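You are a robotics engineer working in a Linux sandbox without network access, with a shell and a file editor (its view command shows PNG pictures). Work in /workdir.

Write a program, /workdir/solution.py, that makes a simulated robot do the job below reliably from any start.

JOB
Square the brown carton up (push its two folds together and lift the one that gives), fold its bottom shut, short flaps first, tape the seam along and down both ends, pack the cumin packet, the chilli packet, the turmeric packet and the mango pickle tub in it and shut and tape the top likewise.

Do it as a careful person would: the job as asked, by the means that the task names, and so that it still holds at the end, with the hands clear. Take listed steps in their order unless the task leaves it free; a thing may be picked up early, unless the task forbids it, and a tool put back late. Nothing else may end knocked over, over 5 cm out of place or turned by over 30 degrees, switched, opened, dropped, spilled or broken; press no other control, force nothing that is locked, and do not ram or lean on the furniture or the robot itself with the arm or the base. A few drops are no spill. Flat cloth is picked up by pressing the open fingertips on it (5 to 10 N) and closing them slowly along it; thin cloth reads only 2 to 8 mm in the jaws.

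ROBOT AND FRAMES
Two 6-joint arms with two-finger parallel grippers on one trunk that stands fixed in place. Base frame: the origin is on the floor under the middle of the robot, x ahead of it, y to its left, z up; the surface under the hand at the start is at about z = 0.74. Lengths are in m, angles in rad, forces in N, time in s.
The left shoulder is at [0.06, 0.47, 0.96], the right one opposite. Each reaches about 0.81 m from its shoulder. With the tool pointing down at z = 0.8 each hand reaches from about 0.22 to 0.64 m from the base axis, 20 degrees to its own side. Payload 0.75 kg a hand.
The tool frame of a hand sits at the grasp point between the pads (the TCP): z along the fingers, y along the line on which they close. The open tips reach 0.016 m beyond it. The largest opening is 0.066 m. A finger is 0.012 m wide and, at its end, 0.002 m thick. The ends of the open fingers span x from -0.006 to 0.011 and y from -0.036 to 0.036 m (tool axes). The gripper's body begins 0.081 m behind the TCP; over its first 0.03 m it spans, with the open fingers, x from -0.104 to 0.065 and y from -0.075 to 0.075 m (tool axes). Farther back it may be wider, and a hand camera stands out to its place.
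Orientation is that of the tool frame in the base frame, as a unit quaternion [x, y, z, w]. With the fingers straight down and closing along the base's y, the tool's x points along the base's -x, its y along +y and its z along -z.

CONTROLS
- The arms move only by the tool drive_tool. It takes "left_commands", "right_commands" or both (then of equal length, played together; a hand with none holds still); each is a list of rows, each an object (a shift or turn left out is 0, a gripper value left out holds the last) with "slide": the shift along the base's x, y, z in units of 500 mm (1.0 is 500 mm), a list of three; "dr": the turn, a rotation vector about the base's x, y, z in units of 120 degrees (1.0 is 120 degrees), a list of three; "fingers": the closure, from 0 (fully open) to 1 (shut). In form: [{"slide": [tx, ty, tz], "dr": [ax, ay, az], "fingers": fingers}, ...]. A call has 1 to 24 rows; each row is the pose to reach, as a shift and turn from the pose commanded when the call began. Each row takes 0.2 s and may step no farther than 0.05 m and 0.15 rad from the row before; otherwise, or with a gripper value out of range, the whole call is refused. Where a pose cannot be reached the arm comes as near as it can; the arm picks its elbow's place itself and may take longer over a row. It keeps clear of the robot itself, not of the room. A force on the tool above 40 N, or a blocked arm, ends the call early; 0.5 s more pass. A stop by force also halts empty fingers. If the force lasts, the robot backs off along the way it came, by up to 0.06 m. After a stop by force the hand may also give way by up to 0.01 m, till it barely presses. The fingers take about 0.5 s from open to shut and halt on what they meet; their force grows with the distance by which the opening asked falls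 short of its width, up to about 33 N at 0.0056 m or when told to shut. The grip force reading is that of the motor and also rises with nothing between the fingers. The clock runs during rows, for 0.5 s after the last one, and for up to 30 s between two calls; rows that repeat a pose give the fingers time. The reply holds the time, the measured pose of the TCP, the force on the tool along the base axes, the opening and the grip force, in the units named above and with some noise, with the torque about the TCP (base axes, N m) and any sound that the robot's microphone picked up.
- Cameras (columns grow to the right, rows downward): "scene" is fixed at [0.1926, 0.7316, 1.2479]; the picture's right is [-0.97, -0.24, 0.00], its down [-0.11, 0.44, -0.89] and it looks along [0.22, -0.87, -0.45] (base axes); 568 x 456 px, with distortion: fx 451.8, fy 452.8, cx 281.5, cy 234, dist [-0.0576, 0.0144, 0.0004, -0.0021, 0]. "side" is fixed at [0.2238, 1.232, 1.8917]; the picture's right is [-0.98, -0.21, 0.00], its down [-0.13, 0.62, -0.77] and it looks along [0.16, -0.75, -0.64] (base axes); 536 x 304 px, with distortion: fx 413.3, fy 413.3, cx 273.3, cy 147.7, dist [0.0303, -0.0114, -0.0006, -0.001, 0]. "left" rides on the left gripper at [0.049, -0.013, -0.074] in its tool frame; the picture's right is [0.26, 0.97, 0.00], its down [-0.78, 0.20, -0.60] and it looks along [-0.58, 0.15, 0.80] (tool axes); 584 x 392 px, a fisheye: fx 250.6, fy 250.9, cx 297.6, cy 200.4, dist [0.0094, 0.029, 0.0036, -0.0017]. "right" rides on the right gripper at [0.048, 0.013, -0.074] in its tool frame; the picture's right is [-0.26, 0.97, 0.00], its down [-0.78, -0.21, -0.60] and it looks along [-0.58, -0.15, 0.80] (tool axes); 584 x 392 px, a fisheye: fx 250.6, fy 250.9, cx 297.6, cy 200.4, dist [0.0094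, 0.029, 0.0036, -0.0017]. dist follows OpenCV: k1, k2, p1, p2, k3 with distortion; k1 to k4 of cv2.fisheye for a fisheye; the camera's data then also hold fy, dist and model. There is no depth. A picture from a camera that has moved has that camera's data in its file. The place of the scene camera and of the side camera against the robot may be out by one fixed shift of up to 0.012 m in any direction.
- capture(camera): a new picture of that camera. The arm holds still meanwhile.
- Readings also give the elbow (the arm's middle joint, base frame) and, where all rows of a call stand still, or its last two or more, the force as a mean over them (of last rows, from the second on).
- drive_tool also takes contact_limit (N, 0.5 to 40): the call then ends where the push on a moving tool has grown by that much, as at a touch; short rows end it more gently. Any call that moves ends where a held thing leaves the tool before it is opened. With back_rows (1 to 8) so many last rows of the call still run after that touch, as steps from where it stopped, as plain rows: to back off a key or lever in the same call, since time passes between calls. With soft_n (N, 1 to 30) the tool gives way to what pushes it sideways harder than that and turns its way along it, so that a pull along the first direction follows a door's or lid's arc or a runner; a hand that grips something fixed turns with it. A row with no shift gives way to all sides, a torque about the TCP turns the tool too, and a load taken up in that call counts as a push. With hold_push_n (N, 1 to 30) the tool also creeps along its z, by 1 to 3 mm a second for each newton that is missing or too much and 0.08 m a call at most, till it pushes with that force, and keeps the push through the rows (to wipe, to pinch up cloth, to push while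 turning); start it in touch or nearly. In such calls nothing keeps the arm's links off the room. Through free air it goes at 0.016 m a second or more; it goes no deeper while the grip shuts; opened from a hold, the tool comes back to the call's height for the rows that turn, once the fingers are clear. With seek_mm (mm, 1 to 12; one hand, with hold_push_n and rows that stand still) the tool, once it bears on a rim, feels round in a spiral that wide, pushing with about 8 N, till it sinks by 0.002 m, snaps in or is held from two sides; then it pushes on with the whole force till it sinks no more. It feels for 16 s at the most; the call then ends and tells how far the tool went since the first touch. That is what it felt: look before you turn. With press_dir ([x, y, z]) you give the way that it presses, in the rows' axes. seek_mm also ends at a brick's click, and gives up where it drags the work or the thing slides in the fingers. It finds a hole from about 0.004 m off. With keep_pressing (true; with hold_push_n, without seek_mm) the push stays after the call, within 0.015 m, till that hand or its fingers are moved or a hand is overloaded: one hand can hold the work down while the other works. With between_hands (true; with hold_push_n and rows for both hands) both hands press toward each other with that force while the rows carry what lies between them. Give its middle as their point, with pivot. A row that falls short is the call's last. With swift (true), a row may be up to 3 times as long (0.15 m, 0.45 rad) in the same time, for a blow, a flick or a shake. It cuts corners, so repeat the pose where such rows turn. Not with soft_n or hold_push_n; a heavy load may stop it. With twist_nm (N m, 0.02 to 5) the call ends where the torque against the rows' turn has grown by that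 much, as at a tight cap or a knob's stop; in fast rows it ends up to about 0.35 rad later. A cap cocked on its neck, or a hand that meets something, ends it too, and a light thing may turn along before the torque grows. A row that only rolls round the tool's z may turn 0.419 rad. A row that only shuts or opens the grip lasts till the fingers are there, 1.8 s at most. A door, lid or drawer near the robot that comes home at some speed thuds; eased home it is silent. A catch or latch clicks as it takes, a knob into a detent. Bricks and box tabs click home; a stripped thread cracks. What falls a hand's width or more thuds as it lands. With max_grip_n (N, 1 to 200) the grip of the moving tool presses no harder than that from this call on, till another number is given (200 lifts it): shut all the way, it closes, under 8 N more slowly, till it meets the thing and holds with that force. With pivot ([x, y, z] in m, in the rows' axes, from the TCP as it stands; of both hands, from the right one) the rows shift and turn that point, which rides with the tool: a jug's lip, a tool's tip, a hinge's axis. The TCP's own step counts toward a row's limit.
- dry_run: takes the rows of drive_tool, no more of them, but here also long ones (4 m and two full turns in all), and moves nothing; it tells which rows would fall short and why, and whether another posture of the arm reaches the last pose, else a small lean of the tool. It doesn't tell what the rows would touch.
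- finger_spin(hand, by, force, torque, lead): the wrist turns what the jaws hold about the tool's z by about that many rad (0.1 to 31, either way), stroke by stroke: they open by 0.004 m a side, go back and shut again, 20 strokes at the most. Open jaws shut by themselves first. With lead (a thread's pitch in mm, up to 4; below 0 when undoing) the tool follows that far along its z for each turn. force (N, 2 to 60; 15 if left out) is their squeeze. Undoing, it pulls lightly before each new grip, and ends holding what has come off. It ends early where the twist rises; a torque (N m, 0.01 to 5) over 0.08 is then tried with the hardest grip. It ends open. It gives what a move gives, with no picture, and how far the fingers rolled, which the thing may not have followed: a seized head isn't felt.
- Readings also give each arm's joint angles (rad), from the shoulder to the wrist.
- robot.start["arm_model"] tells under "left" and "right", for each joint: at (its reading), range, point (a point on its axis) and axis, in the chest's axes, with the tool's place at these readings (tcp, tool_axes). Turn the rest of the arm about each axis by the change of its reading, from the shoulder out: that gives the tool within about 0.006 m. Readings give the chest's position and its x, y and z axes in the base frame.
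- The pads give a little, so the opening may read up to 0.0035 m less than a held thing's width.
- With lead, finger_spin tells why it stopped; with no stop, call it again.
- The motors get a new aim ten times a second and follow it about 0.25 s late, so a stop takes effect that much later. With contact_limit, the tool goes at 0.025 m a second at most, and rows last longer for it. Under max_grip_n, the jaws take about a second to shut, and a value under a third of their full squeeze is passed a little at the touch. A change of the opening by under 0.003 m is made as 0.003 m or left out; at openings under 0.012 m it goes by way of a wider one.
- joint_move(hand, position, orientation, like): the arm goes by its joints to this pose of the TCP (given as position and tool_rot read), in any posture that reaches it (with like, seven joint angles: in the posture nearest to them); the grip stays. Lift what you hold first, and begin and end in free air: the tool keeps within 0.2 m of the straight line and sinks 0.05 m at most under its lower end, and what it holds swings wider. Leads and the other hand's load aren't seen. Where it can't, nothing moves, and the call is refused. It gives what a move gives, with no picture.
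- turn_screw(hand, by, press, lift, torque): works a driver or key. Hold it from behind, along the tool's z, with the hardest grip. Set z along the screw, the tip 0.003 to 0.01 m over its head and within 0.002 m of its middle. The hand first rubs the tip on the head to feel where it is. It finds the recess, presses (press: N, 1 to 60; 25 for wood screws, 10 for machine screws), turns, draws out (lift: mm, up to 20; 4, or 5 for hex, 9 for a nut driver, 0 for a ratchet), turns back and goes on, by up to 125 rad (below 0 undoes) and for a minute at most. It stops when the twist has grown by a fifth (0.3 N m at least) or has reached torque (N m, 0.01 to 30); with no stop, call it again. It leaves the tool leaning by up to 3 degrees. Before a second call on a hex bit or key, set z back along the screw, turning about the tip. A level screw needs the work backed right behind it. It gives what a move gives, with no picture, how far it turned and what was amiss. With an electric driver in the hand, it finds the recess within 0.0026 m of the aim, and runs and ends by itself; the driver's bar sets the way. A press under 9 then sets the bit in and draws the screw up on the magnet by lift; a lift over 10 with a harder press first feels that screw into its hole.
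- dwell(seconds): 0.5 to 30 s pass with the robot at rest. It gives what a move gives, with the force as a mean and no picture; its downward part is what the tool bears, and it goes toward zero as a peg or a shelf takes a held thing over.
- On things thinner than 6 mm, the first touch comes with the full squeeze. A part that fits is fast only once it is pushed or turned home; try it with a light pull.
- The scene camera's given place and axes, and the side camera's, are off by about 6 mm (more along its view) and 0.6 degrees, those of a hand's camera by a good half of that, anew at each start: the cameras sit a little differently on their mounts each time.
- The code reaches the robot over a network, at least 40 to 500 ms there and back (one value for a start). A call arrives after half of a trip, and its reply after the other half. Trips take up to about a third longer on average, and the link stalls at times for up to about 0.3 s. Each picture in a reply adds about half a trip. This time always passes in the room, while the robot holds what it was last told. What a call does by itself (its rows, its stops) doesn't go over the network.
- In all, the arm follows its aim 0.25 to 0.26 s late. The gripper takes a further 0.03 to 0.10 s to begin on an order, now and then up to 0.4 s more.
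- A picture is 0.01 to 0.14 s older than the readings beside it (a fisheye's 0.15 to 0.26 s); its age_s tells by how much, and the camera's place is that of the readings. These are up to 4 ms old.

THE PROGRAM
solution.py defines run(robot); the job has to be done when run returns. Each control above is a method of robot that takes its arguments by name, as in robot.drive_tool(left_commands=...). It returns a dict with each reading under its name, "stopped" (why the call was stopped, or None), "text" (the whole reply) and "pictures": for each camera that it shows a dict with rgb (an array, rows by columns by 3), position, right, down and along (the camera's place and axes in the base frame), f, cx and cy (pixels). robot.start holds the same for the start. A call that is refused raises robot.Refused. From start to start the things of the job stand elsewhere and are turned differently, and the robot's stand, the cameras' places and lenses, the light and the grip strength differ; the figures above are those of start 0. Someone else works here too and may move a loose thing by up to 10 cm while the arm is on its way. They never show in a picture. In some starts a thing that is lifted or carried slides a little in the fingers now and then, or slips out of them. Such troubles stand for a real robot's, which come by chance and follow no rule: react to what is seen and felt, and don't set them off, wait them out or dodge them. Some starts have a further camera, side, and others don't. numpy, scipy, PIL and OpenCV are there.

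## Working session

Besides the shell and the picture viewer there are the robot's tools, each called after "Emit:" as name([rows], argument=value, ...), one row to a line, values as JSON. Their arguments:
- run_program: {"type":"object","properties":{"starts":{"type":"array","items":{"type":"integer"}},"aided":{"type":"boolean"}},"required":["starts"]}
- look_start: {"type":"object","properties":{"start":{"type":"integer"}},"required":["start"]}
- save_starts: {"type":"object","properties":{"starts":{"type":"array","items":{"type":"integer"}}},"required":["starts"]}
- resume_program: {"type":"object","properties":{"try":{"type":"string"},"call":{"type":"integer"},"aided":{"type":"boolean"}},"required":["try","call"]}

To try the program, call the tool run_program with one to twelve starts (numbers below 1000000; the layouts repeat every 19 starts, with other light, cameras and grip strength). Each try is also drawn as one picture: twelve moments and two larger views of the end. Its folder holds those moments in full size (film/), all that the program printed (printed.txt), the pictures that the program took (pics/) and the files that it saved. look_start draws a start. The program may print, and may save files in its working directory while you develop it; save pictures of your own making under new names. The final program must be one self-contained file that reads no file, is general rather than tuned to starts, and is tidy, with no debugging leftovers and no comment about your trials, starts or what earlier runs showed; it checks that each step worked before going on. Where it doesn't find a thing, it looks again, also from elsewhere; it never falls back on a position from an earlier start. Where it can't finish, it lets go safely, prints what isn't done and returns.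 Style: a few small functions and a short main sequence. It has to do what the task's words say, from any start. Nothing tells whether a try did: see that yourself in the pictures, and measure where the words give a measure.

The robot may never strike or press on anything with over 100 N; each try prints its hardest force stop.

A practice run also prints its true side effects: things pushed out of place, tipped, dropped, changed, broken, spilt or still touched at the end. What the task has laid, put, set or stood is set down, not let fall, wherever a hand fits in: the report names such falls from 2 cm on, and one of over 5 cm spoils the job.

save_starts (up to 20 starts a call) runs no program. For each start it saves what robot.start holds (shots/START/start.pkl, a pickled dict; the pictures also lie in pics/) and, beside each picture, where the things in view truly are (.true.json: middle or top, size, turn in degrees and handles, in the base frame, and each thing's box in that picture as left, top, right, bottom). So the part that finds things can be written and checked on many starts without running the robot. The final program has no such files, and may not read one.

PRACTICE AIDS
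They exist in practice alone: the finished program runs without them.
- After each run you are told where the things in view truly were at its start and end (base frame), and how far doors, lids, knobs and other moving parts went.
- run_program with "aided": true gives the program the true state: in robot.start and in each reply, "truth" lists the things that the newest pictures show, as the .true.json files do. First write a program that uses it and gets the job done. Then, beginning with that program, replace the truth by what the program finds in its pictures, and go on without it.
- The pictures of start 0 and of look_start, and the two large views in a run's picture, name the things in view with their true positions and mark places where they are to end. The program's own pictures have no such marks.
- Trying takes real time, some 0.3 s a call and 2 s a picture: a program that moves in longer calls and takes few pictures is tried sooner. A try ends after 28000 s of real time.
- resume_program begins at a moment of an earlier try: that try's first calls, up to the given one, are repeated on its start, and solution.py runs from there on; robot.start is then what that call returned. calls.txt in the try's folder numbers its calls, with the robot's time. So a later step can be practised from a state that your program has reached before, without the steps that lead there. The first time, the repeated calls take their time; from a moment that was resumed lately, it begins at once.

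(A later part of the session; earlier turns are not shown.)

```bash
cd /workdir && cat src/60_taping.py src/70_packing.py src/80_job.py
```

```text
# ---------------------------------------------------------------- the tape gun

# In the gun's own axes as it lies: x from the handle to the nose, z up.
GRIP, ROLLER, NOSE, BALANCE = np.array([[-0.045, -0.017, -0.007], [0.141, -0.051, 0], [0.15, -0.051, -0.029], [0.03, -0.005, -0.005]])
HOLD = frame(turn(Y, -38) @ -Z, -Y)
ROLLER_RADIUS, GUN_WEIGHT = 0.0115, 4.2
TAPE = np.array([*disc(0.036, 0.008, 0.0535, (-0.024, 0.024)), block([0.107, -0.0115, 0], turn(Z, -62), (0.101, 0.001, 0.048))])
END = LENGTH / 2 + CARD + ROLLER_RADIUS


def tipped(gun, angle, back=0.0, yaw=0.0, up=0.0):
    """The hand on the handle of the gun, which is raised by an angle on its nose; the nose lies so far back from its place."""
    G = turn(Z, yaw) @ gun.axes @ turn(Y, angle)
    return gun.at(NOSE[0] - back, NOSE[1] + yaw * 0.0005, up) + G @ (gun.grip - NOSE), G @ gun.hold


def take_gun(rig, gun):
    """Raises the gun on its nose before it is lifted, so that it hangs from the fingers and doesn't turn in them."""
    gun.grip, gun.hold, middle = GRIP, HOLD, gun.middle
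    rig.travel(None, [tipped(gun, 0, up=0.22)], fingers=dict(right=0))
    rig.go('right', tipped(gun, 0, up=0.08))
    if not recognise(rig, gun, [rig.look('right')], wobble=WOBBLE / 100) or np.linalg.norm(gun.middle - middle) > 0.03:
        raise Stopped('the tape gun is not where it was')
    rig.go('right', tipped(gun, 0, up=0.04))
    rig.go('right', tipped(gun, 0), step=0.015)
    rig.go('right', fingers=1, free=False, max_grip_n=200)
    if not 0.012 < rig.arm['right'].opening < 0.03:
        raise Stopped('the tape gun was missed')
    rig.go('right', *[(*tipped(gun, *step), Z * 3) for step in ((10, 0.003), (25, 0.018), (40, 0.047), (55, 0.087, -6))], free=False)
    rig.arm['right'].carry(GUN_WEIGHT, HOLD.T @ (BALANCE - GRIP), HOLD.T @ (ROLLER - GRIP))
    rig.go('right', tipped(gun, 66, 0.11, -25), tipped(gun, 76, 0.13, -48, 0.006), tipped(gun, 80, 0.14, -55, 0.12))


def put_gun(rig, gun):
    """Stands the gun on its nose and draws the handle back and down, since a steep gun that is pushed ahead jams."""
    rig.go('right', tipped(gun, 80, 0.12, -55, 0.12), tipped(gun, 76, 0.105, -48, 0.018))
    rig.go('right', tipped(gun, 72, 0.1, -42, 0.002), free=False, step=0.008)
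    rig.arm['right'].carry(GUN_WEIGHT / 2)
    rig.go('right', *[tipped(gun, *step) for step in ((60, 0.108, -22), (42, 0.114, -4), (28, 0.06), (15, 0.015), (5, 0.002), (0,))],
           free=False, step=0.015)
    rig.arm['right'].carry()
    rig.go('right', fingers=0, free=False)
    rig.go('right', tipped(gun, 0, up=0.04), tipped(gun, 0, up=0.22), free=False)


def roll(rig, box, gun, *way, free=False, **options):
    """Takes the roller through steps, each (along, up, lean[, push forward, push down, across]); gives where it is read to be."""
    def pose(along, up, lean, forward=0.0, down=0.0, across=0.0):
        G = box.axes @ turn(Y, -lean) @ np.column_stack([-Z, X, -Y])
        return origin + box.axes @ [along, across, up] + G @ (gun.grip - ROLLER), G @ gun.hold, box.axes @ [forward, 0, -down]

    arm, origin = rig.arm['right'], box.at(z=0.003 + ROLLER_RADIUS)
    rig.go('right', *[pose(*step) for step in way], free=free, **options)
    return (arm.p + arm.R @ gun.hold.T @ (ROLLER - gun.grip) - origin) @ box.axes


def sight_gun(rig, gun):
    """Finds in the left camera how far the gun has turned and slid in the fingers."""
    def seat(droop, ahead, above):
        return GRIP + [ahead, 0, above], turn(Y, -droop) @ HOLD

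    def tape(values):
        grip, hold = seat(*values)
        return placed(TAPE, arm.p - arm.R @ hold.T @ grip, arm.R @ hold.T)

    arm, outlines = rig.arm['right'], [Outline(rig.look('left'), TINTS['tape'])]
    values, share = max((fit(rig, tape, [droop, 0, 0], [5, 0.008, 0.004], outlines) for droop in (0, 7, 14, -7)), key=lambda found: found[1])
    if share < 0.5:
        raise Stopped('the tape gun was not seen in the hand')
    gun.grip, gun.hold = seat(*values)


def tape_far_end(rig, box, gun):
    """Rolls up the far wall till the tape is heard to unwind, and on over the edge."""
    steer = partial(roll, rig, box, gun)
    steer((END + 0.02, 0.04, 0, 0, 0, -0.12), (END + 0.02, 0.025, 0), free=True)
    sight_gun(rig, gun)
    for push in (7, 10):
        steer((END + 0.022, -0.02, -8), (END + 0.015, -0.062, -8), free=True)
        steer((END - 0.003, -0.062, -8, -push), step=0.005)
        rig.heard = ''
        steer((END - 0.003, -0.05, -8, -push, -3), (END - 0.003, -0.012, -8, -push, -3), step=0.004)
        if 'rip' in rig.heard:
            break
    else:
        raise Stopped('the tape did not take')
    if not any(steer((END - 0.018, up, -6, -2, -2), step=0.005)[0] < END - 0.02 for up in np.arange(0, 0.02, 0.004)):
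        raise Stopped('the roller did not get over the far edge')
    steer((END - 0.022, -0.002, -4, 0, 8), (END - 0.075, -0.002, 3, 0, 10), step=0.008)


def tape_near_end(rig, box, gun):
    """Rolls along the seam and down the near wall, and tips the blade onto the tape."""
    steer = partial(roll, rig, box, gun)
    steer((0.11 - END, -0.002, 10, 0, 10), (0.06 - END, -0.002, 25, 0, 8), (0.025 - END, 0, 52, 0, 6), (0.006 - END, 0, 55, 0, 5),
          step=0.008, spin=0.06)
    if 'snap' in rig.heard:
        raise Stopped('the tape came off early')
    if not any(steer((-END - out, -0.006, 56, 0, 2), (-END - out, -0.018, 57), step=0.005)[2] < -0.011 for out in (0.006, 0.014, 0.022)):
        raise Stopped('the roller did not get over the near edge')
    steer((0.002 - END, -0.018, 59, 6), (0.002 - END, -0.06, 61, 6), step=0.004)
    steer((0.002 - END, -0.06, 42, 4), (-0.028 - END, -0.055, 40), step=0.008, spin=0.05)
    steer((-0.038 - END, 0.05, 32), step=0.02)


def tape_seam(rig, box, gun, rest):
    """Tapes the seam and lays the gun down as rest lies, also if the taping was stopped."""
    locate(rig, gun)
    park(rig, 'left')
    take_gun(rig, gun)
    try:
        hold_seam(rig, box)
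        tape_far_end(rig, box, gun)
        hold_edge(rig, box)
        tape_near_end(rig, box, gun)
    except Failed:
        draw_back(rig, 'right', TABLE + box.rim + 0.25)
        raise
    finally:
        rig.go('left', (rig.arm['left'].p + box.axes @ [0, 0.02, 0.05], None), free=False)
        if rig.arm['right'].opening > 0.012:
            roll(rig, box, gun, (0, 0.09, 10, 0, 0, -0.12), (0.06, 0.06, 0, 0, 0, -0.2))
            gun.moved(rest.middle, rest.yaw)
            put_gun(rig, gun)


def is_taped(rig, box):
    """Looks at the near end from the left and at the far end from the right; glare may hide parts of the seam from both."""
    def covered(outline, along, up):
        return np.mean(outline.camera.sample(outline.vote, [box.at(along, y, up) for y in np.linspace(-0.03, 0.03, 21)]) > 0) > 0.4

    wall = LENGTH / 2 + CARD
    rig.travel([viewpoint('left', box.at(), 35 - box.yaw, 50)], [viewpoint('right', box.at(wall, 0, -0.02), 135 + box.yaw, 45, 0.18, aside=42)],
               fingers=dict(left=0, right=0))
    near, far = (Outline(rig.look(hand), TINTS['tape']) for hand in HANDS)
    seam = [covered(near, along, 0.004) or covered(far, along, 0.004) for along in np.linspace(-0.09, 0.09, 7)]
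    return covered(near, -wall, -0.025) and sum(seam) > 3
# ---------------------------------------------------------------- packing

def hand_points():
    """Points on the open fingers, the gripper's body, its cameras and the wrist, in tool axes."""
    points = [(x, s * y, 0.016 - d) for d in np.arange(0, 0.09, 0.012) for s in (-1, 1)
              for x in (-0.006 - d / 4, 0.011 + d / 7) for y in (0.033, 0.036 + d / 2)]
    points += product((-0.032, 0.032), np.linspace(-0.075, 0.075, 7), (-0.081, -0.11))
    points += product((-0.104, 0.065), (-0.025, 0, 0.025), (-0.075, -0.1, -0.13))
    return np.array(points + list(product((-0.04, 0.04), (-0.035, 0.035), np.linspace(-0.12, -0.24, 5))))


def clearance(points, blocks):
    half = np.linalg.norm(blocks[:, :, :3], axis=1)[:, None]
    beyond = np.abs((points - blocks[:, None, :, 3]) @ (blocks[:, :, :3] / half)) - half
    return (np.linalg.norm(np.maximum(beyond, 0), axis=2) + np.minimum(beyond.max(2), 0)).min()


def grasp_pose(thing, grasp, back=0.0, up=0.0):
    """A grasp is how far ahead of the middle the fingertips go, the way they come from, and the hand's lean, roll and skew."""
    ahead, heading, lean, roll, skew = grasp
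    along = turn(Z, heading + thing.yaw) @ X
    toward = turn(Z, skew) @ along
    R = turn(toward, roll) @ leaning(toward, lean)
    return tip_at(thing.middle + along * ahead + Z * (thing.grip[1] - abs(roll) * 0.0002 + up) - R[:, 2] * back, R)


def grasp_cost(thing, hand, grasp, others):
    """Grows with an awkward hand, a stretched arm and a want of room."""
    p, R = grasp_pose(thing, grasp)
    q, before = (joints_for(hand, p - R[:, 2] * back, R, np.array([0, 0, 0, 0, 1.0, 0])) for back in (0, 0.05))
    if joint_margin(q) < 0.03 or min(q[4], before[4]) < 0.18:
        return np.inf
    top = np.array(list(product((-1, 0, 1), (-1, 1), [1], [1]))) @ thing.bulk().T
    points = np.vstack([top, *[p + (hand_points() - Z * back) @ R.T for back in (0, 0.025, 0.05)]])
    room = clearance(points, np.array([slab((0, 1), (-1, 1), (0.6, TABLE)), *[other.bulk() for other in others]]))
    stretch = np.linalg.norm(p - HAND * R[:, 2] - shoulder(hand))
    awkward = [(grasp[2] - 25) / 12, grasp[3] / 12, grasp[4] / 14]
    tight = [(stretch - 0.55) / 0.015, (0.012 - room) / 0.004, (0.2 - joint_margin(q)) / 0.04, (0.35 - q[4]) / 0.05]
    return np.sum(np.square([*awkward, *np.maximum(tight, 0)])) + 0.2 * abs(q[5])


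def plan_grasp(thing, others, ahead, hands=HANDS):
    """The best grasp, with its cost and its hand."""
    ways = product(range(0, 360, 10), [0], [0]) if isinstance(thing, Tub) else product((0, 180), range(-24, 25, 12), range(-30, 31, 10))
    grasps = [(ahead, heading, lean, roll, skew) for (heading, roll, skew), lean in product(ways, range(18, 61, 7))]
    return min((grasp_cost(thing, hand, grasp, others), hand, grasp) for hand in hands for grasp in grasps)


def pick(rig, thing, hand, grasp):
    """Aims anew from close by, grips the thing and lifts it."""
    park(rig, HANDS[hand == 'left'])
    rig.travel(**{hand: [in_reach(hand, *grasp_pose(thing, grasp, 0.05, 0.17))]}, fingers={hand: 0})
    rig.go(hand, grasp_pose(thing, grasp, 0.05, 0.04), grasp_pose(thing, grasp, 0.05))
    middle, yaw = thing.middle, thing.yaw
    if not recognise(rig, thing, [rig.look(hand)], wobble=WOBBLE / 100) or np.linalg.norm(thing.middle - middle) > 0.025:
        raise Stopped(f'the {thing.name} is not where it was')
    thing.yaw = yaw if isinstance(thing, Tub) else yaw + (thing.yaw - yaw + 90) % 180 - 90
    rig.go(hand, grasp_pose(thing, grasp, 0.04))
    rig.go(hand, grasp_pose(thing, grasp), step=0.012)
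    rig.go(hand, fingers=1, free=False, max_grip_n=15)
    if abs(rig.arm[hand].opening - thing.width) > 0.008:
        raise Stopped(f'the {thing.name} was missed')
    rig.go(hand, grasp_pose(thing, grasp, 0, 0.03), step=0.012)
    rig.go(hand, in_reach(hand, *grasp_pose(thing, grasp, 0.03, 0.12)))


def draw_near(rig, thing, others):
    """Takes a thing that lies awkwardly by its near end and sets it down where it can be taken well."""
    easy, plans = (-thing.size[0] / 4, 0, 25, 0, 0), []
    for hand in HANDS:
        cost, _, grasp = plan_grasp(thing, others, easy[0], [hand])
        for y in np.linspace(-0.12, 0.12, 13):
            spot = copy(thing)
            spot.moved([0.515, y], np.degrees(np.arctan2(y - shoulder(hand)[1], 0.455)))
            plans.append((cost + grasp_cost(spot, hand, easy, others), hand, grasp, spot))
    cost, hand, grasp, spot = min(plans, key=lambda plan: plan[0])
    if cost == np.inf:
        raise Failed(f'the {thing.name} is out of reach')
    pick(rig, thing, hand, grasp)
    rig.travel(**{hand: [grasp_pose(spot, easy, 0, 0.12)]})
    rig.go(hand, grasp_pose(spot, easy, 0, 0.035))
    rig.go(hand, grasp_pose(spot, easy), free=False, step=0.008)
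    rig.go(hand, fingers=0, free=False, max_grip_n=200)
    rig.go(hand, grasp_pose(spot, easy, 0.03, 0.02), grasp_pose(spot, easy, 0.03, 0.2))
    thing.moved(spot.middle, spot.yaw)


def inside(box, along, across, up):
    """The fingertips over the floor of the carton, which stands with its seam across the table; across is away from the robot."""
    toward = -box.axes[:, 1] * np.sign(across)
    lean = 25 if across > 0 else np.interp(up, [0.15, 0.21], [25, 8])
    return tip_at(box.at(along, -across, 0.0075 - box.rim + up), leaning(toward, lean))


def place(rig, box, thing, hand, along, across):
    """Lowers the thing between the flaps, sets it on the floor and lets it go."""
    middle = np.sign(across) * 0.018
    rig.go(hand, in_reach(hand, rig.arm[hand].aim[0] * [1, 1, 0] + Z * 1.02, rig.arm[hand].aim[1]))
    rig.travel(**{hand: [inside(box, along / 2, middle, 0.255)]})
    rig.go(hand, inside(box, along / 2, middle, 0.215))
    rig.go(hand, inside(box, along, middle, 0.168), inside(box, along, across, 0.152), inside(box, along, across, thing.grip[1] + 0.012),
           free=False, step=0.015)
    rig.go(hand, inside(box, along, across, thing.grip[1] + 0.001), free=False, step=0.005)
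    rig.go(hand, fingers=0.05, free=False, max_grip_n=200)
    if along:
        push_aside(rig, box, hand, np.sign(along), along, across)
    rig.go(hand, inside(box, 0, across * 0.9, 0.1), inside(box, 0, across * 0.9, 0.152), inside(box, 0, middle, 0.235), free=False)


def push_aside(rig, box, hand, side, along, across):
    """The fingers go down shut beside the packet and open, so that they push it to the end of the carton."""
    near = across - 0.008
    rig.go(hand, inside(box, along, across, 0.058), free=False)
    rig.go(hand, inside(box, -side * 0.012, near, 0.058), fingers=1, free=False)
    rig.go(hand, inside(box, -side * 0.012, near, 0.027), free=False, step=0.01)
    rig.go(hand, *[inside(box, side * s, near, 0.027) for s in np.linspace(-0.009, 0.015, 8)], fingers=(1, 0), free=False)
    rig.go(hand, inside(box, 0, near, 0.043), fingers=0.3, free=False)


def is_packed(rig, box, thing):
    """Looks down into the carton for the thing's tint."""
    hand = min(HANDS, key=lambda hand: np.linalg.norm(rig.arm[hand].p - box.middle))
    rig.travel(**{hand: [viewpoint(hand, box.at(z=-0.05), 80, 80, 0.36)]}, fingers={hand: 0})
    camera = rig.look(hand)
    floor = grid((-0.1, 0.1), (-0.07, 0.07), thing.levels[-1] + 0.0075, CELL) @ box.axes.T + box.middle
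    return (camera.sample(thing.outline(camera).vote, floor) > 0).sum() * CELL ** 2 > 0.0008


def pack(rig, box, thing, goods, gun, spot):
    """Puts one thing into the carton at a spot of its floor; the other goods still lie on the table."""
    locate(rig, thing, *goods)
    others = [box, gun, *goods]
    cost, hand, grasp = plan_grasp(thing, others, thing.grip[0])
    if cost > 6.5:
        draw_near(rig, thing, others)
        locate(rig, thing, *goods)
        cost, hand, grasp = plan_grasp(thing, others, thing.grip[0])
    if cost == np.inf:
        raise Failed(f'the {thing.name} cannot be gripped')
    pick(rig, thing, hand, grasp)
    place(rig, box, thing, hand, *spot)


# ---------------------------------------------------------------- the job

def ensure(rig, what, step, done, carton=None):
    """Repeats a step till it is seen to be done, with a fresh look at the carton after each try."""
    for _ in range(3):
        try:
            step()
        except Stopped as why:
            print(f'{what}: {why}')
            withdraw(rig)
        if carton:
            locate(rig, carton)
        if done():
            return
    raise Failed(f'could not {what}')


class Job:
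    """The steps of the job. Places on the table are reckoned from where the tape gun lay."""

    def __init__(self, rig):
        self.rig, self.flat, self.gun = rig, LyingCarton(), Gun()
        self.box = self.home = None

    def place(self, x, left_of_gun, y=0.0):
        """A place on the table at x and y, or farther left to keep its distance from the gun."""
        return np.array([x, max(self.home.middle[1] + left_of_gun, y), TABLE])

    def square(self):
        rig, flat = self.rig, self.flat
        calibrate(rig, flat)
        locate(rig, self.gun)
        self.home = copy(self.gun)
        goal = self.place(0.335, 0.355)

        def lies_ready():
            return np.linalg.norm(flat.middle - goal) < 0.015 and abs(flat.yaw) < 3.5

        def open_up():
            if not lies_ready():
                ensure(rig, 'slide the flat carton', lambda: slide_flat(rig, flat, goal), lies_ready, flat)
            square_up(rig, flat)

        ensure(rig, 'square the carton up', open_up, lambda: abs(flat.corner - 90) < 12, flat)
        self.box = Carton(goal, 90, upright=False)

        def stands():
            if not search(rig, self.box):
                return True
            locate(rig, flat)

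        ensure(rig, 'stand the carton up', lambda: stand_up(rig, flat), stands)

    def bring(self, goal, yaw, near=0.02, straight=7):
        """Slides the standing carton by a long flap till it is near a place and a heading."""
        box = self.box

        def there():
            return np.linalg.norm(box.middle - goal) < near and abs(box.yaw - yaw) < straight

        if not there():
            ensure(self.rig, 'move the carton', lambda: swing(self.rig, box, goal, (yaw - box.yaw + 135) % 180 - 135), there, box)

    def shut(self, pincher, start, end, yaw):
        rig, box = self.rig, self.box
        self.bring(start, 90, 0.04, 12)
        ensure(rig, 'fold the short flaps', lambda: fold_short_flaps(rig, box), lambda: min(box.flaps[1::2]) > 55, box)
        ensure(rig, 'fold the first long flap', lambda: fold_far_flap(rig, box, pincher), lambda: box.flaps[0] > 25, box)
        self.bring(end, yaw, 0.018, 5)
        ensure(rig, 'fold the long flaps', lambda: fold_long_flaps(rig, box), lambda: min(box.flaps) > 35, box)

    def tape(self, rest):
        rig, box = self.rig, self.box
        ensure(rig, 'tape the seam', lambda: tape_seam(rig, box, self.gun, rest), lambda: is_taped(rig, box), box)

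    def shut_bottom(self):
        self.shut('right', self.place(0.325, 0.35), self.place(0.32, 0.21, -0.005), -20)

    def tape_bottom(self):
        aside = copy(self.home)
        aside.middle = aside.middle - Y * 0.03
        self.tape(aside)

    def turn_over(self):
        """The carton has the same outline either way up, but only its bottom is taped."""
        rig, box = self.rig, self.box
        ensure(rig, 'turn the carton over', lambda: turn_over(rig, box, self.place(0.335, 0.3)), lambda: not is_taped(rig, box), box)
        self.box = Carton(box.middle, box.yaw, upright=True)

    def pack(self):
        rig, box = self.rig, self.box
        goods = [Packet('cumin packet'), Packet('chilli packet'), Packet('turmeric packet'), Tub('mango pickle tub')]
        for k, spot in enumerate(((0.02, 0.044), (-0.02, 0.044), (0, 0.045), (0, -0.054))):
            self.bring(np.array([0.305, 0, TABLE]), 90, 0.025, 8)
            thing, rest = goods[k], goods[k + 1:]
            ensure(rig, f'pack the {thing.name}', lambda: pack(rig, box, thing, rest, self.gun, spot), lambda: is_packed(rig, box, thing), box)

    def shut_top(self):
        self.shut('left', np.array([0.305, 0, TABLE]), self.place(0.385, 0.21), -25)

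    def tape_top(self):
        self.tape(self.home)


STEPS = {'square the carton up': Job.square, 'fold the bottom shut': Job.shut_bottom, 'tape the bottom': Job.tape_bottom,
         'turn the carton over': Job.turn_over, 'pack the goods': Job.pack, 'fold the top shut': Job.shut_top, 'tape the top': Job.tape_top}


def run(robot):
    rig = Rig(robot)
    job, todo = Job(rig), list(STEPS)
    try:
        while todo:
            STEPS[todo[0]](job)
            todo.pop(0)
        park(rig, *HANDS)
    except (Failed, robot.Refused) as why:
        print(f'Stopped: {why}. Not done: {", ".join(todo)}.')
        withdraw(rig)
```

```bash
cd /workdir && cat src/20_camera.py src/30_things.py
```

```text
# ---------------------------------------------------------------- pictures

class Camera:
    """A picture of a hand's fisheye camera; tint holds how much warmer and greener than the table each pixel is.

    whites collects the table's colour in all pictures of this camera."""

    def __init__(self, picture, hand, joints, bias, whites):
        self.hand, self.joints = hand, joints
        axes = Rotation.from_matrix(np.column_stack([picture[k] for k in ('right', 'down', 'along')])).as_matrix()
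        p, R = chain(hand, joints)[:2]
        self.mount = R.T @ (picture['position'] - p), R.T @ axes
        self.p, self.R = self.pose(bias)
        self.f, self.centre = np.array([picture['f'], picture['fy']]), np.array([picture['cx'], picture['cy']])
        self.lens = [*picture['dist'][::-1], 1]
        smooth = cv2.GaussianBlur(picture['rgb'].astype(np.float32), (0, 0), 0.7)
        self.light, tint = smooth.max(2), np.log(smooth + 4) @ [[1, -1], [0, 2], [-1, -1]] - 0.14
        table = self.sample(np.dstack([tint, self.light]), grid((0.23, 0.68), (-0.2, 0.35), TABLE, 0.01)).reshape(-1, 3)
        bare = table[(table[:, 2] > 50) & (np.abs(table[:, :2]) < [0.25, 0.15]).all(1), :2]
        if len(bare) > 100:
            whites.append(np.median(bare[bare[:, 0] < np.percentile(bare[:, 0], 20) + 0.08], 0))
        self.tint = tint - np.median(whites or [0], 0)

    def pose(self, bias):
        own = bias[BIAS[self.hand]]
        p, R = chain(self.hand, self.joints + own[6:])[:2]
        return p + R @ (self.mount[0] + own[:3]), R @ rotmat(own[3:6]) @ self.mount[1]

    def slack(self, bias):
        """How the camera shifts and turns with each of the errors."""
        p, R = self.pose(bias)
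        poses = [self.pose(bias + step) for step in 1e-5 * np.eye(len(bias))]
        return np.array([[*(q - p), *rotvec(Q @ R.T)] for q, Q in poses]).T / 1e-5

    def project(self, points):
        local = (np.asarray(points, float) - self.p) @ self.R
        r = np.hypot(local[..., 0], local[..., 1]) + 1e-12
        angle = np.arctan2(r, local[..., 2])
        return local[..., :2] * (angle * np.polyval(self.lens, np.minimum(angle ** 2, 3)) / r)[..., None] * self.f + self.centre

    def sample(self, image, points):
        """What an image holds where a list or grid of points shows; zero beyond its border."""
        pixels = self.project(points).astype(np.float32)
        values = cv2.remap(np.float32(image), pixels.reshape(-1, pixels.shape[-2], 2), None, cv2.INTER_LINEAR)
        return values.reshape(pixels.shape[:-1] + image.shape[2:])


def grid(x, y, z, step):
    return np.stack(np.broadcast_arrays(np.arange(*x, step), np.arange(*y, step)[:, None], z), -1)


class Outline:
    """The patches of one tint in a picture and their border; dark pixels, such as the fingers, tell nothing."""

    def __init__(self, camera, tint, convex=False):
        low, high = np.transpose(tint)
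        likeness = np.minimum(np.minimum(camera.tint - low, high - camera.tint).min(2) / 0.15, (camera.light - 14) / 8)
        inside = cv2.medianBlur(np.uint8(likeness > 0), 3)
        for border in cv2.findContours(inside, cv2.RETR_EXTERNAL, cv2.CHAIN_APPROX_SIMPLE)[0]:
            cv2.fillPoly(inside, [cv2.convexHull(border) if convex else border], 1)
        self.camera, self.vote = camera, np.where(inside, 1, np.where(camera.light > 48, -1, 0))
        self.clear = cv2.erode(np.uint8(self.vote != 0), np.ones((7, 7), np.uint8), borderValue=0)
        rows, columns = np.nonzero(inside & self.clear > cv2.erode(inside, np.ones((3, 3), np.uint8)))
        soft = cv2.GaussianBlur(np.clip(likeness, -1, 1), (0, 0), 1.2)
        slope = np.column_stack([cv2.Sobel(soft, cv2.CV_64F, *d)[rows, columns] / 8 for d in ((1, 0), (0, 1))])
        steep = np.linalg.norm(slope, axis=1)
        keep = steep > 0.1
        self.normals = -slope[keep] / steep[keep, None]
        beyond = np.clip(soft[rows, columns][keep] / steep[keep], -1.5, 1.5)
        self.points = np.column_stack([columns, rows])[keep] + self.normals * beyond[:, None]

    def match(self, pixels, normals, gate):
        """For each pixel the nearest border point that faces the same way, and whether it lies within the gate."""
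        if not len(self.points):
            return pixels, np.zeros(len(pixels), bool)
        far, index = cKDTree(np.hstack([self.points, self.normals * gate * 2])).query(np.hstack([pixels, normals * gate * 2]))
        return self.points[index], far < gate


# ---------------------------------------------------------------- fitting shapes made of blocks

WOBBLE = np.repeat([0.0012, 0.004], 3)


def block(centre, axes, size):
    """A block as a 3 x 4 array: its half edges and its centre."""
    return np.column_stack([np.asarray(axes) * np.asarray(size) / 2, centre])


def placed(blocks, p, R):
    return R @ blocks + np.outer(p, [0, 0, 0, 1])


def struck(blocks, origin, points):
    """Whether the rays from origin through the points meet a block."""
    inverse = np.linalg.inv(blocks[:, :, :3])
    start = np.einsum('bij,bj->bi', inverse, origin - blocks[:, :, 3])[:, None]
    way = (points - origin) @ inverse.transpose(0, 2, 1) + 1e-12
    near, far = (-np.sign(way) - start) / way, (np.sign(way) - start) / way
    return (np.maximum(near.max(2), 0) < far.min(2)).any(0)


def silhouette(blocks, origin):
    """Points of the blocks' outline as seen from origin: block, place on it, and outward direction."""
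    index, spots, along = [], [], []
    for b, axis, one, other in product(range(len(blocks)), range(3), (-1, 1), (-1, 1)):
        count = int(np.linalg.norm(blocks[b, :, axis]) / 0.003)
        spots += [[*np.roll([t, one, other], axis), 1] for t in (np.arange(count) * 2 + 1) / max(count, 1) - 1]
        index, along = index + [b] * count, along + [blocks[b, :, axis]] * count
    index, spots = np.array(index), np.array(spots)
    points = np.einsum('nij,nj->ni', blocks[index], spots)
    side = unit(np.cross(points - origin, along))
    free = [sum(struck(blocks, origin, points + side * s * d) for d in (0.0004, 0.004)) == 0 for s in (1, -1)]
    keep = free[0] != free[1]
    return index[keep], spots[keep], (side * np.where(free[0], 1, -1)[:, None])[keep]


def misfit(outline, blocks, changes, gate):
    """How far the blocks' outline lies from the picture's, and how that changes with the shape and the camera."""
    camera = outline.camera
    index, spots, side = silhouette(blocks, camera.p)
    points = np.einsum('nij,nj->ni', blocks[index], spots)
    pixels = camera.project(points)
    slope = (camera.project(points[:, None] + 1e-4 * np.eye(3)) - pixels[:, None]) / 1e-4
    along = np.einsum('ni,nij->nj', np.cross(side, points - camera.p), slope)
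    normals = unit(along[:, ::-1] * [1, -1])
    normals *= np.sign(np.einsum('ni,nij,nj->n', side, slope, normals))[:, None]
    found, near = outline.match(pixels, normals, gate)
    pull = np.einsum('nij,nj->ni', slope, normals)
    by_shape = np.einsum('ni,knij,nj->nk', pull, changes[:, index], spots)
    by_camera = -np.hstack([pull, np.cross(points - camera.p, pull)])
    in_view = near | (camera.sample(outline.clear, points) > 0.5)
    return ((found - pixels) * normals).sum(1)[near], by_shape[near], by_camera[near], in_view.sum()


def fit(rig, shape, guess, spread, outlines, wobble=WOBBLE, learn=False):
    """Fits shape(values) to outlines; gives the values and the share of the shape's outline that was found."""
    guess, spread = np.asarray(guess, float), np.asarray(spread, float)
    n, m = len(guess), len(guess) + len(rig.bias)
    start = np.concatenate([guess, rig.bias, np.zeros(6 * len(outlines))])
    prior = block_diag(np.diag(spread ** -2), rig.certainty, *[np.diag(wobble ** -2)] * len(outlines))
    x, slacks = start.copy(), [outline.camera.slack(rig.bias) * learn for outline in outlines]
    for gate in (24, 16, 11, 8, 6, 4, 3, 3):
        blocks = shape(x[:n])
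        changes = np.array([(shape(x[:n] + step) - blocks) / step.sum() for step in np.diag(spread / 100)])
        rows, gaps, in_view = [], [], 0
        for k, outline in enumerate(outlines):
            (p, R), own = outline.camera.pose(x[n:m]), x[m:].reshape(-1, 6)[k]
            outline.camera.p, outline.camera.R = p + own[:3], rotmat(own[3:]) @ R
            gap, by_shape, by_camera, count = misfit(outline, blocks, changes, gate)
            rows.append(np.hstack([by_shape, by_camera @ slacks[k], np.kron(np.eye(len(outlines))[k], by_camera)]))
            gaps, in_view = gaps + [gap], in_view + count
        J, gap, step = np.vstack(rows), np.concatenate(gaps), x * 0
        for _ in range(4):
            weighted = J.T / (max(gate / 2, 2) ** 2 + 9 * (gap - J @ step) ** 2)
            certainty = weighted @ J + prior
            step = np.linalg.solve(certainty, weighted @ gap + prior @ (start - x))
        x += step
    if learn:
        rig.calibrate(x[n:m], np.linalg.inv(np.linalg.inv(certainty)[n:m, n:m]))
    return x[:n], len(gap) / max(in_view, 20)


# ---------------------------------------------------------------- the things

LENGTH, WIDTH, HEIGHT, FLAP, CARD = 0.21, 0.15, 0.101, 0.076, 0.0035
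PACKET = np.array([0.085, 0.048, 0.036])
TUB_RADIUS, TUB_HEIGHT = 0.026, 0.068

# Ranges of warmth and of greenness.
TINTS = {'carton': ((0.2, 1.5), (-0.2, 0.3)), 'tape gun': ((-2.0, -0.35), (-0.5, 0.25)), 'tape': ((0.75, 2.0), (-0.3, 0.5)),
         'cumin packet': ((-0.7, 0.3), (0.24, 2.0)), 'chilli packet': ((0.2, 2.5), (-2.5, -0.28)),
         'turmeric packet': ((0.4, 3.0), (0.42, 2.0)), 'mango pickle tub': ((1.1, 3.0), (-0.4, 0.35))}


def slab(x, y, z):
    """An upright block between pairs of coordinates."""
    return block(np.mean([x, y, z], 1), np.eye(3), np.ptp([x, y, z], axis=1))


def disc(x, y, radius, z):
    size = 2 * radius * np.cos(np.pi / 12), 2 * radius * np.sin(np.pi / 12), np.ptp(z)
    return [block([x, y, np.mean(z)], turn(Z, angle), size) for angle in range(0, 180, 30)]


class Thing:
    """Something on the table: its tinted blocks, the heights at which they show its plan, and where it was last seen."""

    def __init__(self, name, parts, levels, turns=range(0, 180, 6)):
        self.name, self.parts, self.levels, self.turns = name, np.array(parts), levels, turns
        self.middle, self.yaw = np.array([0.45, 0.0, TABLE]), 0.0

    @property
    def axes(self):
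        return turn(Z, self.yaw)

    def at(self, x=0.0, y=0.0, z=0.0):
        return self.middle + self.axes @ [x, y, z]

    def moved(self, middle, yaw):
        self.middle, self.yaw = np.append(middle[:2], TABLE), yaw

    def found(self, pose, outlines):
        self.moved(pose[:2], pose[2])

    def outline(self, camera):
        return Outline(camera, TINTS[self.name], isinstance(self, (Packet, Tub)))

    def bulk(self):
        return block(self.middle + Z * self.size[2] / 2, self.axes, self.size)

    def plan(self):
        return self.parts

    def forms(self):
        """Takes on each form that the thing may have, the expected one first and last."""
        yield

    def fit(self, rig, outlines, pose, **options):
        """Refines a pose (x, y, yaw); gives it with the share of the outline that was found."""
        return fit(rig, lambda v: placed(self.parts, [*v[:2], TABLE], turn(Z, v[2])), pose, [0.02, 0.02, 8], outlines, **options)


class Packet(Thing):
    """A packet lying along x; grip is how far ahead of its middle and how high the fingertips hold it."""
    size, width, grip = PACKET, PACKET[1], (0.016, 0.022)

    def __init__(self, name):
        super().__init__(name, [block(Z * PACKET[2] / 2, np.eye(3), PACKET)], (0.004, 0.032))


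class Tub(Thing):
    """The tub, known by its lid."""
    size, width, grip = (0.047, 0.047, TUB_HEIGHT), 2 * TUB_RADIUS, (0.008, 0.046)

    def __init__(self, name):
        super().__init__(name, disc(0, 0, TUB_RADIUS, (TUB_HEIGHT - 0.016, TUB_HEIGHT)), (0.06,), [0])


class Gun(Thing):
    """The tape gun lying on its side with its nose along x, known by its handle and the hub of its roll."""
    size = (0.307, 0.125, 0.058)

    def __init__(self):
        parts = [slab((-0.153, -0.022), (-0.028, -0.006), (0.012, 0.046)), *disc(0.036, 0.008, 0.037, (0.054, 0.056))]
        super().__init__('tape gun', parts, (0.045,), range(-180, 180, 6))


def carton_blocks(corner=90.0, upper=(0, 0, 0, 0), lower=(0, 0, 0, 0)):
    """Each wall with its two flaps, about the carton's middle, the seam along x; in the order -y, +x, +y, -x."""
    long, short = X * LENGTH, turn(Z, corner) @ X * WIDTH
    blocks = []
    for k, (edge, middle) in enumerate(((long, -short / 2), (short, long / 2), (-long, short / 2), (-short, -long / 2))):
        along, size = unit(edge), np.linalg.norm(edge)
        out = np.cross(along, Z)
        middle = middle + out * CARD / 2
        blocks.append(block(middle, np.column_stack([along, out, Z]), (size + CARD, CARD, HEIGHT)))
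        for end, angle in ((Z, np.radians(upper[k])), (-Z, np.radians(lower[k]))):
            way = end * np.cos(angle) - out * np.sin(angle)
            hinge = middle + end * (HEIGHT / 2 - 0.004 * (k % 2))
            blocks.append(block(hinge + way * FLAP / 2, np.column_stack([along, np.cross(along, way), way]), (size - 0.005, CARD, FLAP)))
    return np.array(blocks)


class LyingCarton(Thing):
    """The carton on a long wall, whose middle is its origin; the folds run along x and the corner opens from -y."""

    def __init__(self):
        super().__init__('carton', [], (), range(-60, 61, 4))
        self.moved([0.35, 0.1], 0)
        self.opened(2.0)

    def shape(self, corner):
        R = np.column_stack([-Y, Z, -X])
        return placed(carton_blocks(corner), Z * CARD + R @ turn(Z, corner) @ X * WIDTH / 2, R)

    def opened(self, corner):
        self.corner, self.parts, self.levels = corner, self.shape(corner), (0.005, WIDTH * np.sin(np.radians(corner)))

    def forms(self):
        for corner in (self.corner, 2, 88, 45, self.corner):
            self.opened(corner)
            yield

    def fit(self, rig, outlines, pose, **options):
        values, share = fit(rig, lambda v: placed(self.shape(v[3]), [*v[:2], TABLE], turn(Z, v[2])), [*pose, self.corner],
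                            [0.02, 0.02, 8, 1 + self.corner / 10], outlines, **options)
        self.opened(values[3])
        return values[:3], share


class Carton(Thing):
    """The standing carton with its seam along x; flaps holds how far the upper ones are bent."""

    def __init__(self, middle, yaw, upright):
        self.name, self.turns, self.upright, self.flaps = 'carton', range(-45, 135, 4), upright, np.zeros(4)
        self.rim = HEIGHT + (0.002 if upright else FLAP - 0.001)
        self.levels, self.size = (0.005, self.rim), (LENGTH + 2 * CARD, WIDTH + 2 * CARD, self.rim + FLAP)
        self.moved(middle, yaw)

    def moved(self, middle, yaw):
        """The seam's heading is kept between -45 and 135 degrees."""
        halves = int((yaw + 45) // 180)
        super().moved(middle, yaw - 180 * halves)
        self.flaps = np.roll(self.flaps, 2 * halves)

    def at(self, x=0.0, y=0.0, z=0.0):
        """A point, from the middle of the rim."""
        return super().at(x, y, z + self.rim)

    def flap(self, index, angle, radius, sideways=0.0):
        """A point on the outer face of an upper flap, and that face's normal."""
        out = turn(Z, self.yaw + 90 * (index - 1)) @ X
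        side = np.cross(Z, out)
        bend = turn(side, -angle)
        hinge = self.at(z=-0.004 * (index % 2)) + out * ((LENGTH if index % 2 else WIDTH) + CARD) / 2
        return hinge + bend @ (Z * radius + out * CARD / 2) + side * sideways, bend @ out

    def shape(self, values):
        x, y, yaw, corner, *flaps = values
        core = block(0 * Z, np.column_stack([X, turn(Z, corner) @ X, Z]), (LENGTH, WIDTH, HEIGHT - 0.01))
        blocks = np.array([core, *carton_blocks(corner, flaps, [90 * self.upright] * 4)])
        return placed(blocks, [x, y, TABLE + self.rim - HEIGHT / 2], turn(Z, yaw + 45 - corner / 2))

    def blocks(self):
        return self.shape([*self.middle[:2], self.yaw, 90, *self.flaps])

    def plan(self):
        return block(0 * Z, np.eye(3), self.size)[None]

    def forms(self):
        expected = self.flaps
        for folded in ((1, 1, 1, 1), (0, 1, 0, 1), (0, 0, 0, 0), (1, 1, 1, 1)):
            self.flaps = expected * folded
            yield

    def fit(self, rig, outlines, pose, **options):
        yaw = self.yaw + (pose[2] - self.yaw + 90) % 180 - 90
        return fit(rig, self.shape, [*pose[:2], yaw, 90, *self.flaps], [0.02, 0.02, 8, 4, 8, 8, 8, 8], outlines, **options)

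    def found(self, pose, outlines):
        """Also notes flaps that stand higher than they should."""
        super().found(pose, outlines)
        for k, expected in enumerate(self.flaps):
            self.flaps[k] = next((angle for angle in range(0, int(expected) - 20, 10) if self.stands_out(k, angle, outlines)), expected)

    def stands_out(self, index, angle, outlines):
        """Whether card is seen wherever a flap at this angle would stand out from the carton as it is expected."""
        spots = product((0.04, 0.05, 0.06, 0.068), np.linspace(-0.06, 0.06, 7))
        probes, normal = np.array([self.flap(index, angle, *spot)[0] for spot in spots]), self.flap(index, angle, 0)[1]
        blocks, votes = self.blocks(), []
        blocks[:, :, :3] *= 1 + 0.004 / np.linalg.norm(blocks[:, :, :3], axis=1, keepdims=True)
        for outline in outlines:
            origin = outline.camera.p
            free = ~struck(blocks, origin, probes) & (np.abs(unit(probes - origin) @ normal) > 0.2)
            votes += [vote for vote in outline.camera.sample(outline.vote, probes)[free] if vote]
        return len(votes) > 4 and np.mean(votes) > 0.8


# ---------------------------------------------------------------- finding things

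CELL = 0.004
VIEWS = (55, 55), (85, 62), (35, 50)
CALIBRATION_VIEWS = ((55, 55), (40, 50, 0.3, 35), (60, 50, 0.3, 100), (120, 50, 0.3, 100), (120, 40, 0.37, 35),
                     (120, 40, 0.37, -100), (60, 60, 0.37, -100), (60, 60, 0.37, -35))


def rough_pose(thing, outlines):
    """How well and where the thing's plan best matches a top view made of the pictures."""
    table = grid((0.14, 0.76), (-0.48, 0.48), TABLE, CELL)
    votes = np.array([o.camera.sample(o.vote, table + Z * z) for o in outlines for z in thing.levels])
    view = np.where(votes.min(0) < -0.5, -1, votes.max(0))
    span = int(np.abs(thing.plan()[:, :2]).sum(2).max() * 1.5 / CELL) + 6
    cells = grid(*[(-span * CELL, (span + 0.5) * CELL)] * 2, 0, CELL)
    plan = np.float32(struck(thing.plan(), Z * 100, cells.reshape(-1, 3))).reshape(cells.shape[:2])
    border = cv2.dilate(plan, np.ones((9, 9))) - cv2.dilate(plan, np.ones((3, 3)))
    pattern, best = plan / plan.sum() - border / border.sum(), (-np.inf,)
    for yaw in thing.turns:
        turned = cv2.warpAffine(pattern, cv2.getRotationMatrix2D((span, span), -yaw, 1), plan.shape)
        score = cv2.filter2D(view, -1, turned, borderType=cv2.BORDER_REPLICATE) / 2
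        best = max(best, (score.max(), *table.reshape(-1, 3)[score.argmax(), :2], yaw))
    return best[0], best[1:]


def recognise(rig, thing, cameras, **options):
    """Takes the thing's pose from the pictures; tells whether it was found in them."""
    outlines = [thing.outline(camera) for camera in cameras]
    for _ in thing.forms():
        score, pose = rough_pose(thing, outlines)
        pose, share = thing.fit(rig, outlines, pose, **options)
        if min(score, share) > 0.45 and score + share > 1.35:
            thing.found(pose, outlines)
            return True
    return False


def viewpoint(hand, target, heading, elevation, distance=0.4, spin=0, aside=14):
    """A pose from which the hand's camera sees the target, so many degrees aside from the fingers' way."""
    R = leaning(turn(Z, SIDE[hand] * heading) @ X, 90 - aside - elevation)
    sight = R @ turn(Y, -aside) @ Z
    R = turn(sight, SIDE[hand] * spin) @ R
    return in_reach(hand, target - sight * distance - R @ [0.049, 0, -0.074], R)


def survey(rig, target, *view):
    rig.travel(*both(viewpoint, (target, *view)), fingers=dict(left=0, right=0))
    return [rig.look(hand) for hand in HANDS]


def search(rig, *things, **options):
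    """Looks for things, from other places while one is missing; gives those that were not found."""
    for view in VIEWS:
        if things:
            cameras = survey(rig, np.mean([thing.middle + Z * max(thing.levels) * 0.7 for thing in things], 0), *view)
            things = [thing for thing in things if not recognise(rig, thing, cameras, **options)]
    return things


def locate(rig, *things, **options):
    for thing in search(rig, *things, **options):
        raise Failed(f'the {thing.name} was not found')


def calibrate(rig, flat):
    """Finds the errors of the joints' readings and of the cameras from many views of the flat carton."""
    for _ in range(2):
        locate(rig, flat, wobble=WOBBLE * 8)
        target = flat.at(0, -WIDTH / 2)
        outlines = [flat.outline(camera) for view in CALIBRATION_VIEWS for camera in survey(rig, target, *view)]
        pose, share = flat.fit(rig, outlines, [*flat.middle[:2], flat.yaw], learn=True)
        if share > 0.7:
            return flat.moved(pose[:2], pose[2])
        rig.calibrate(BIAS_SPREAD * 0, np.diag(BIAS_SPREAD ** -2))
    raise Failed('the cameras could not be calibrated')
```

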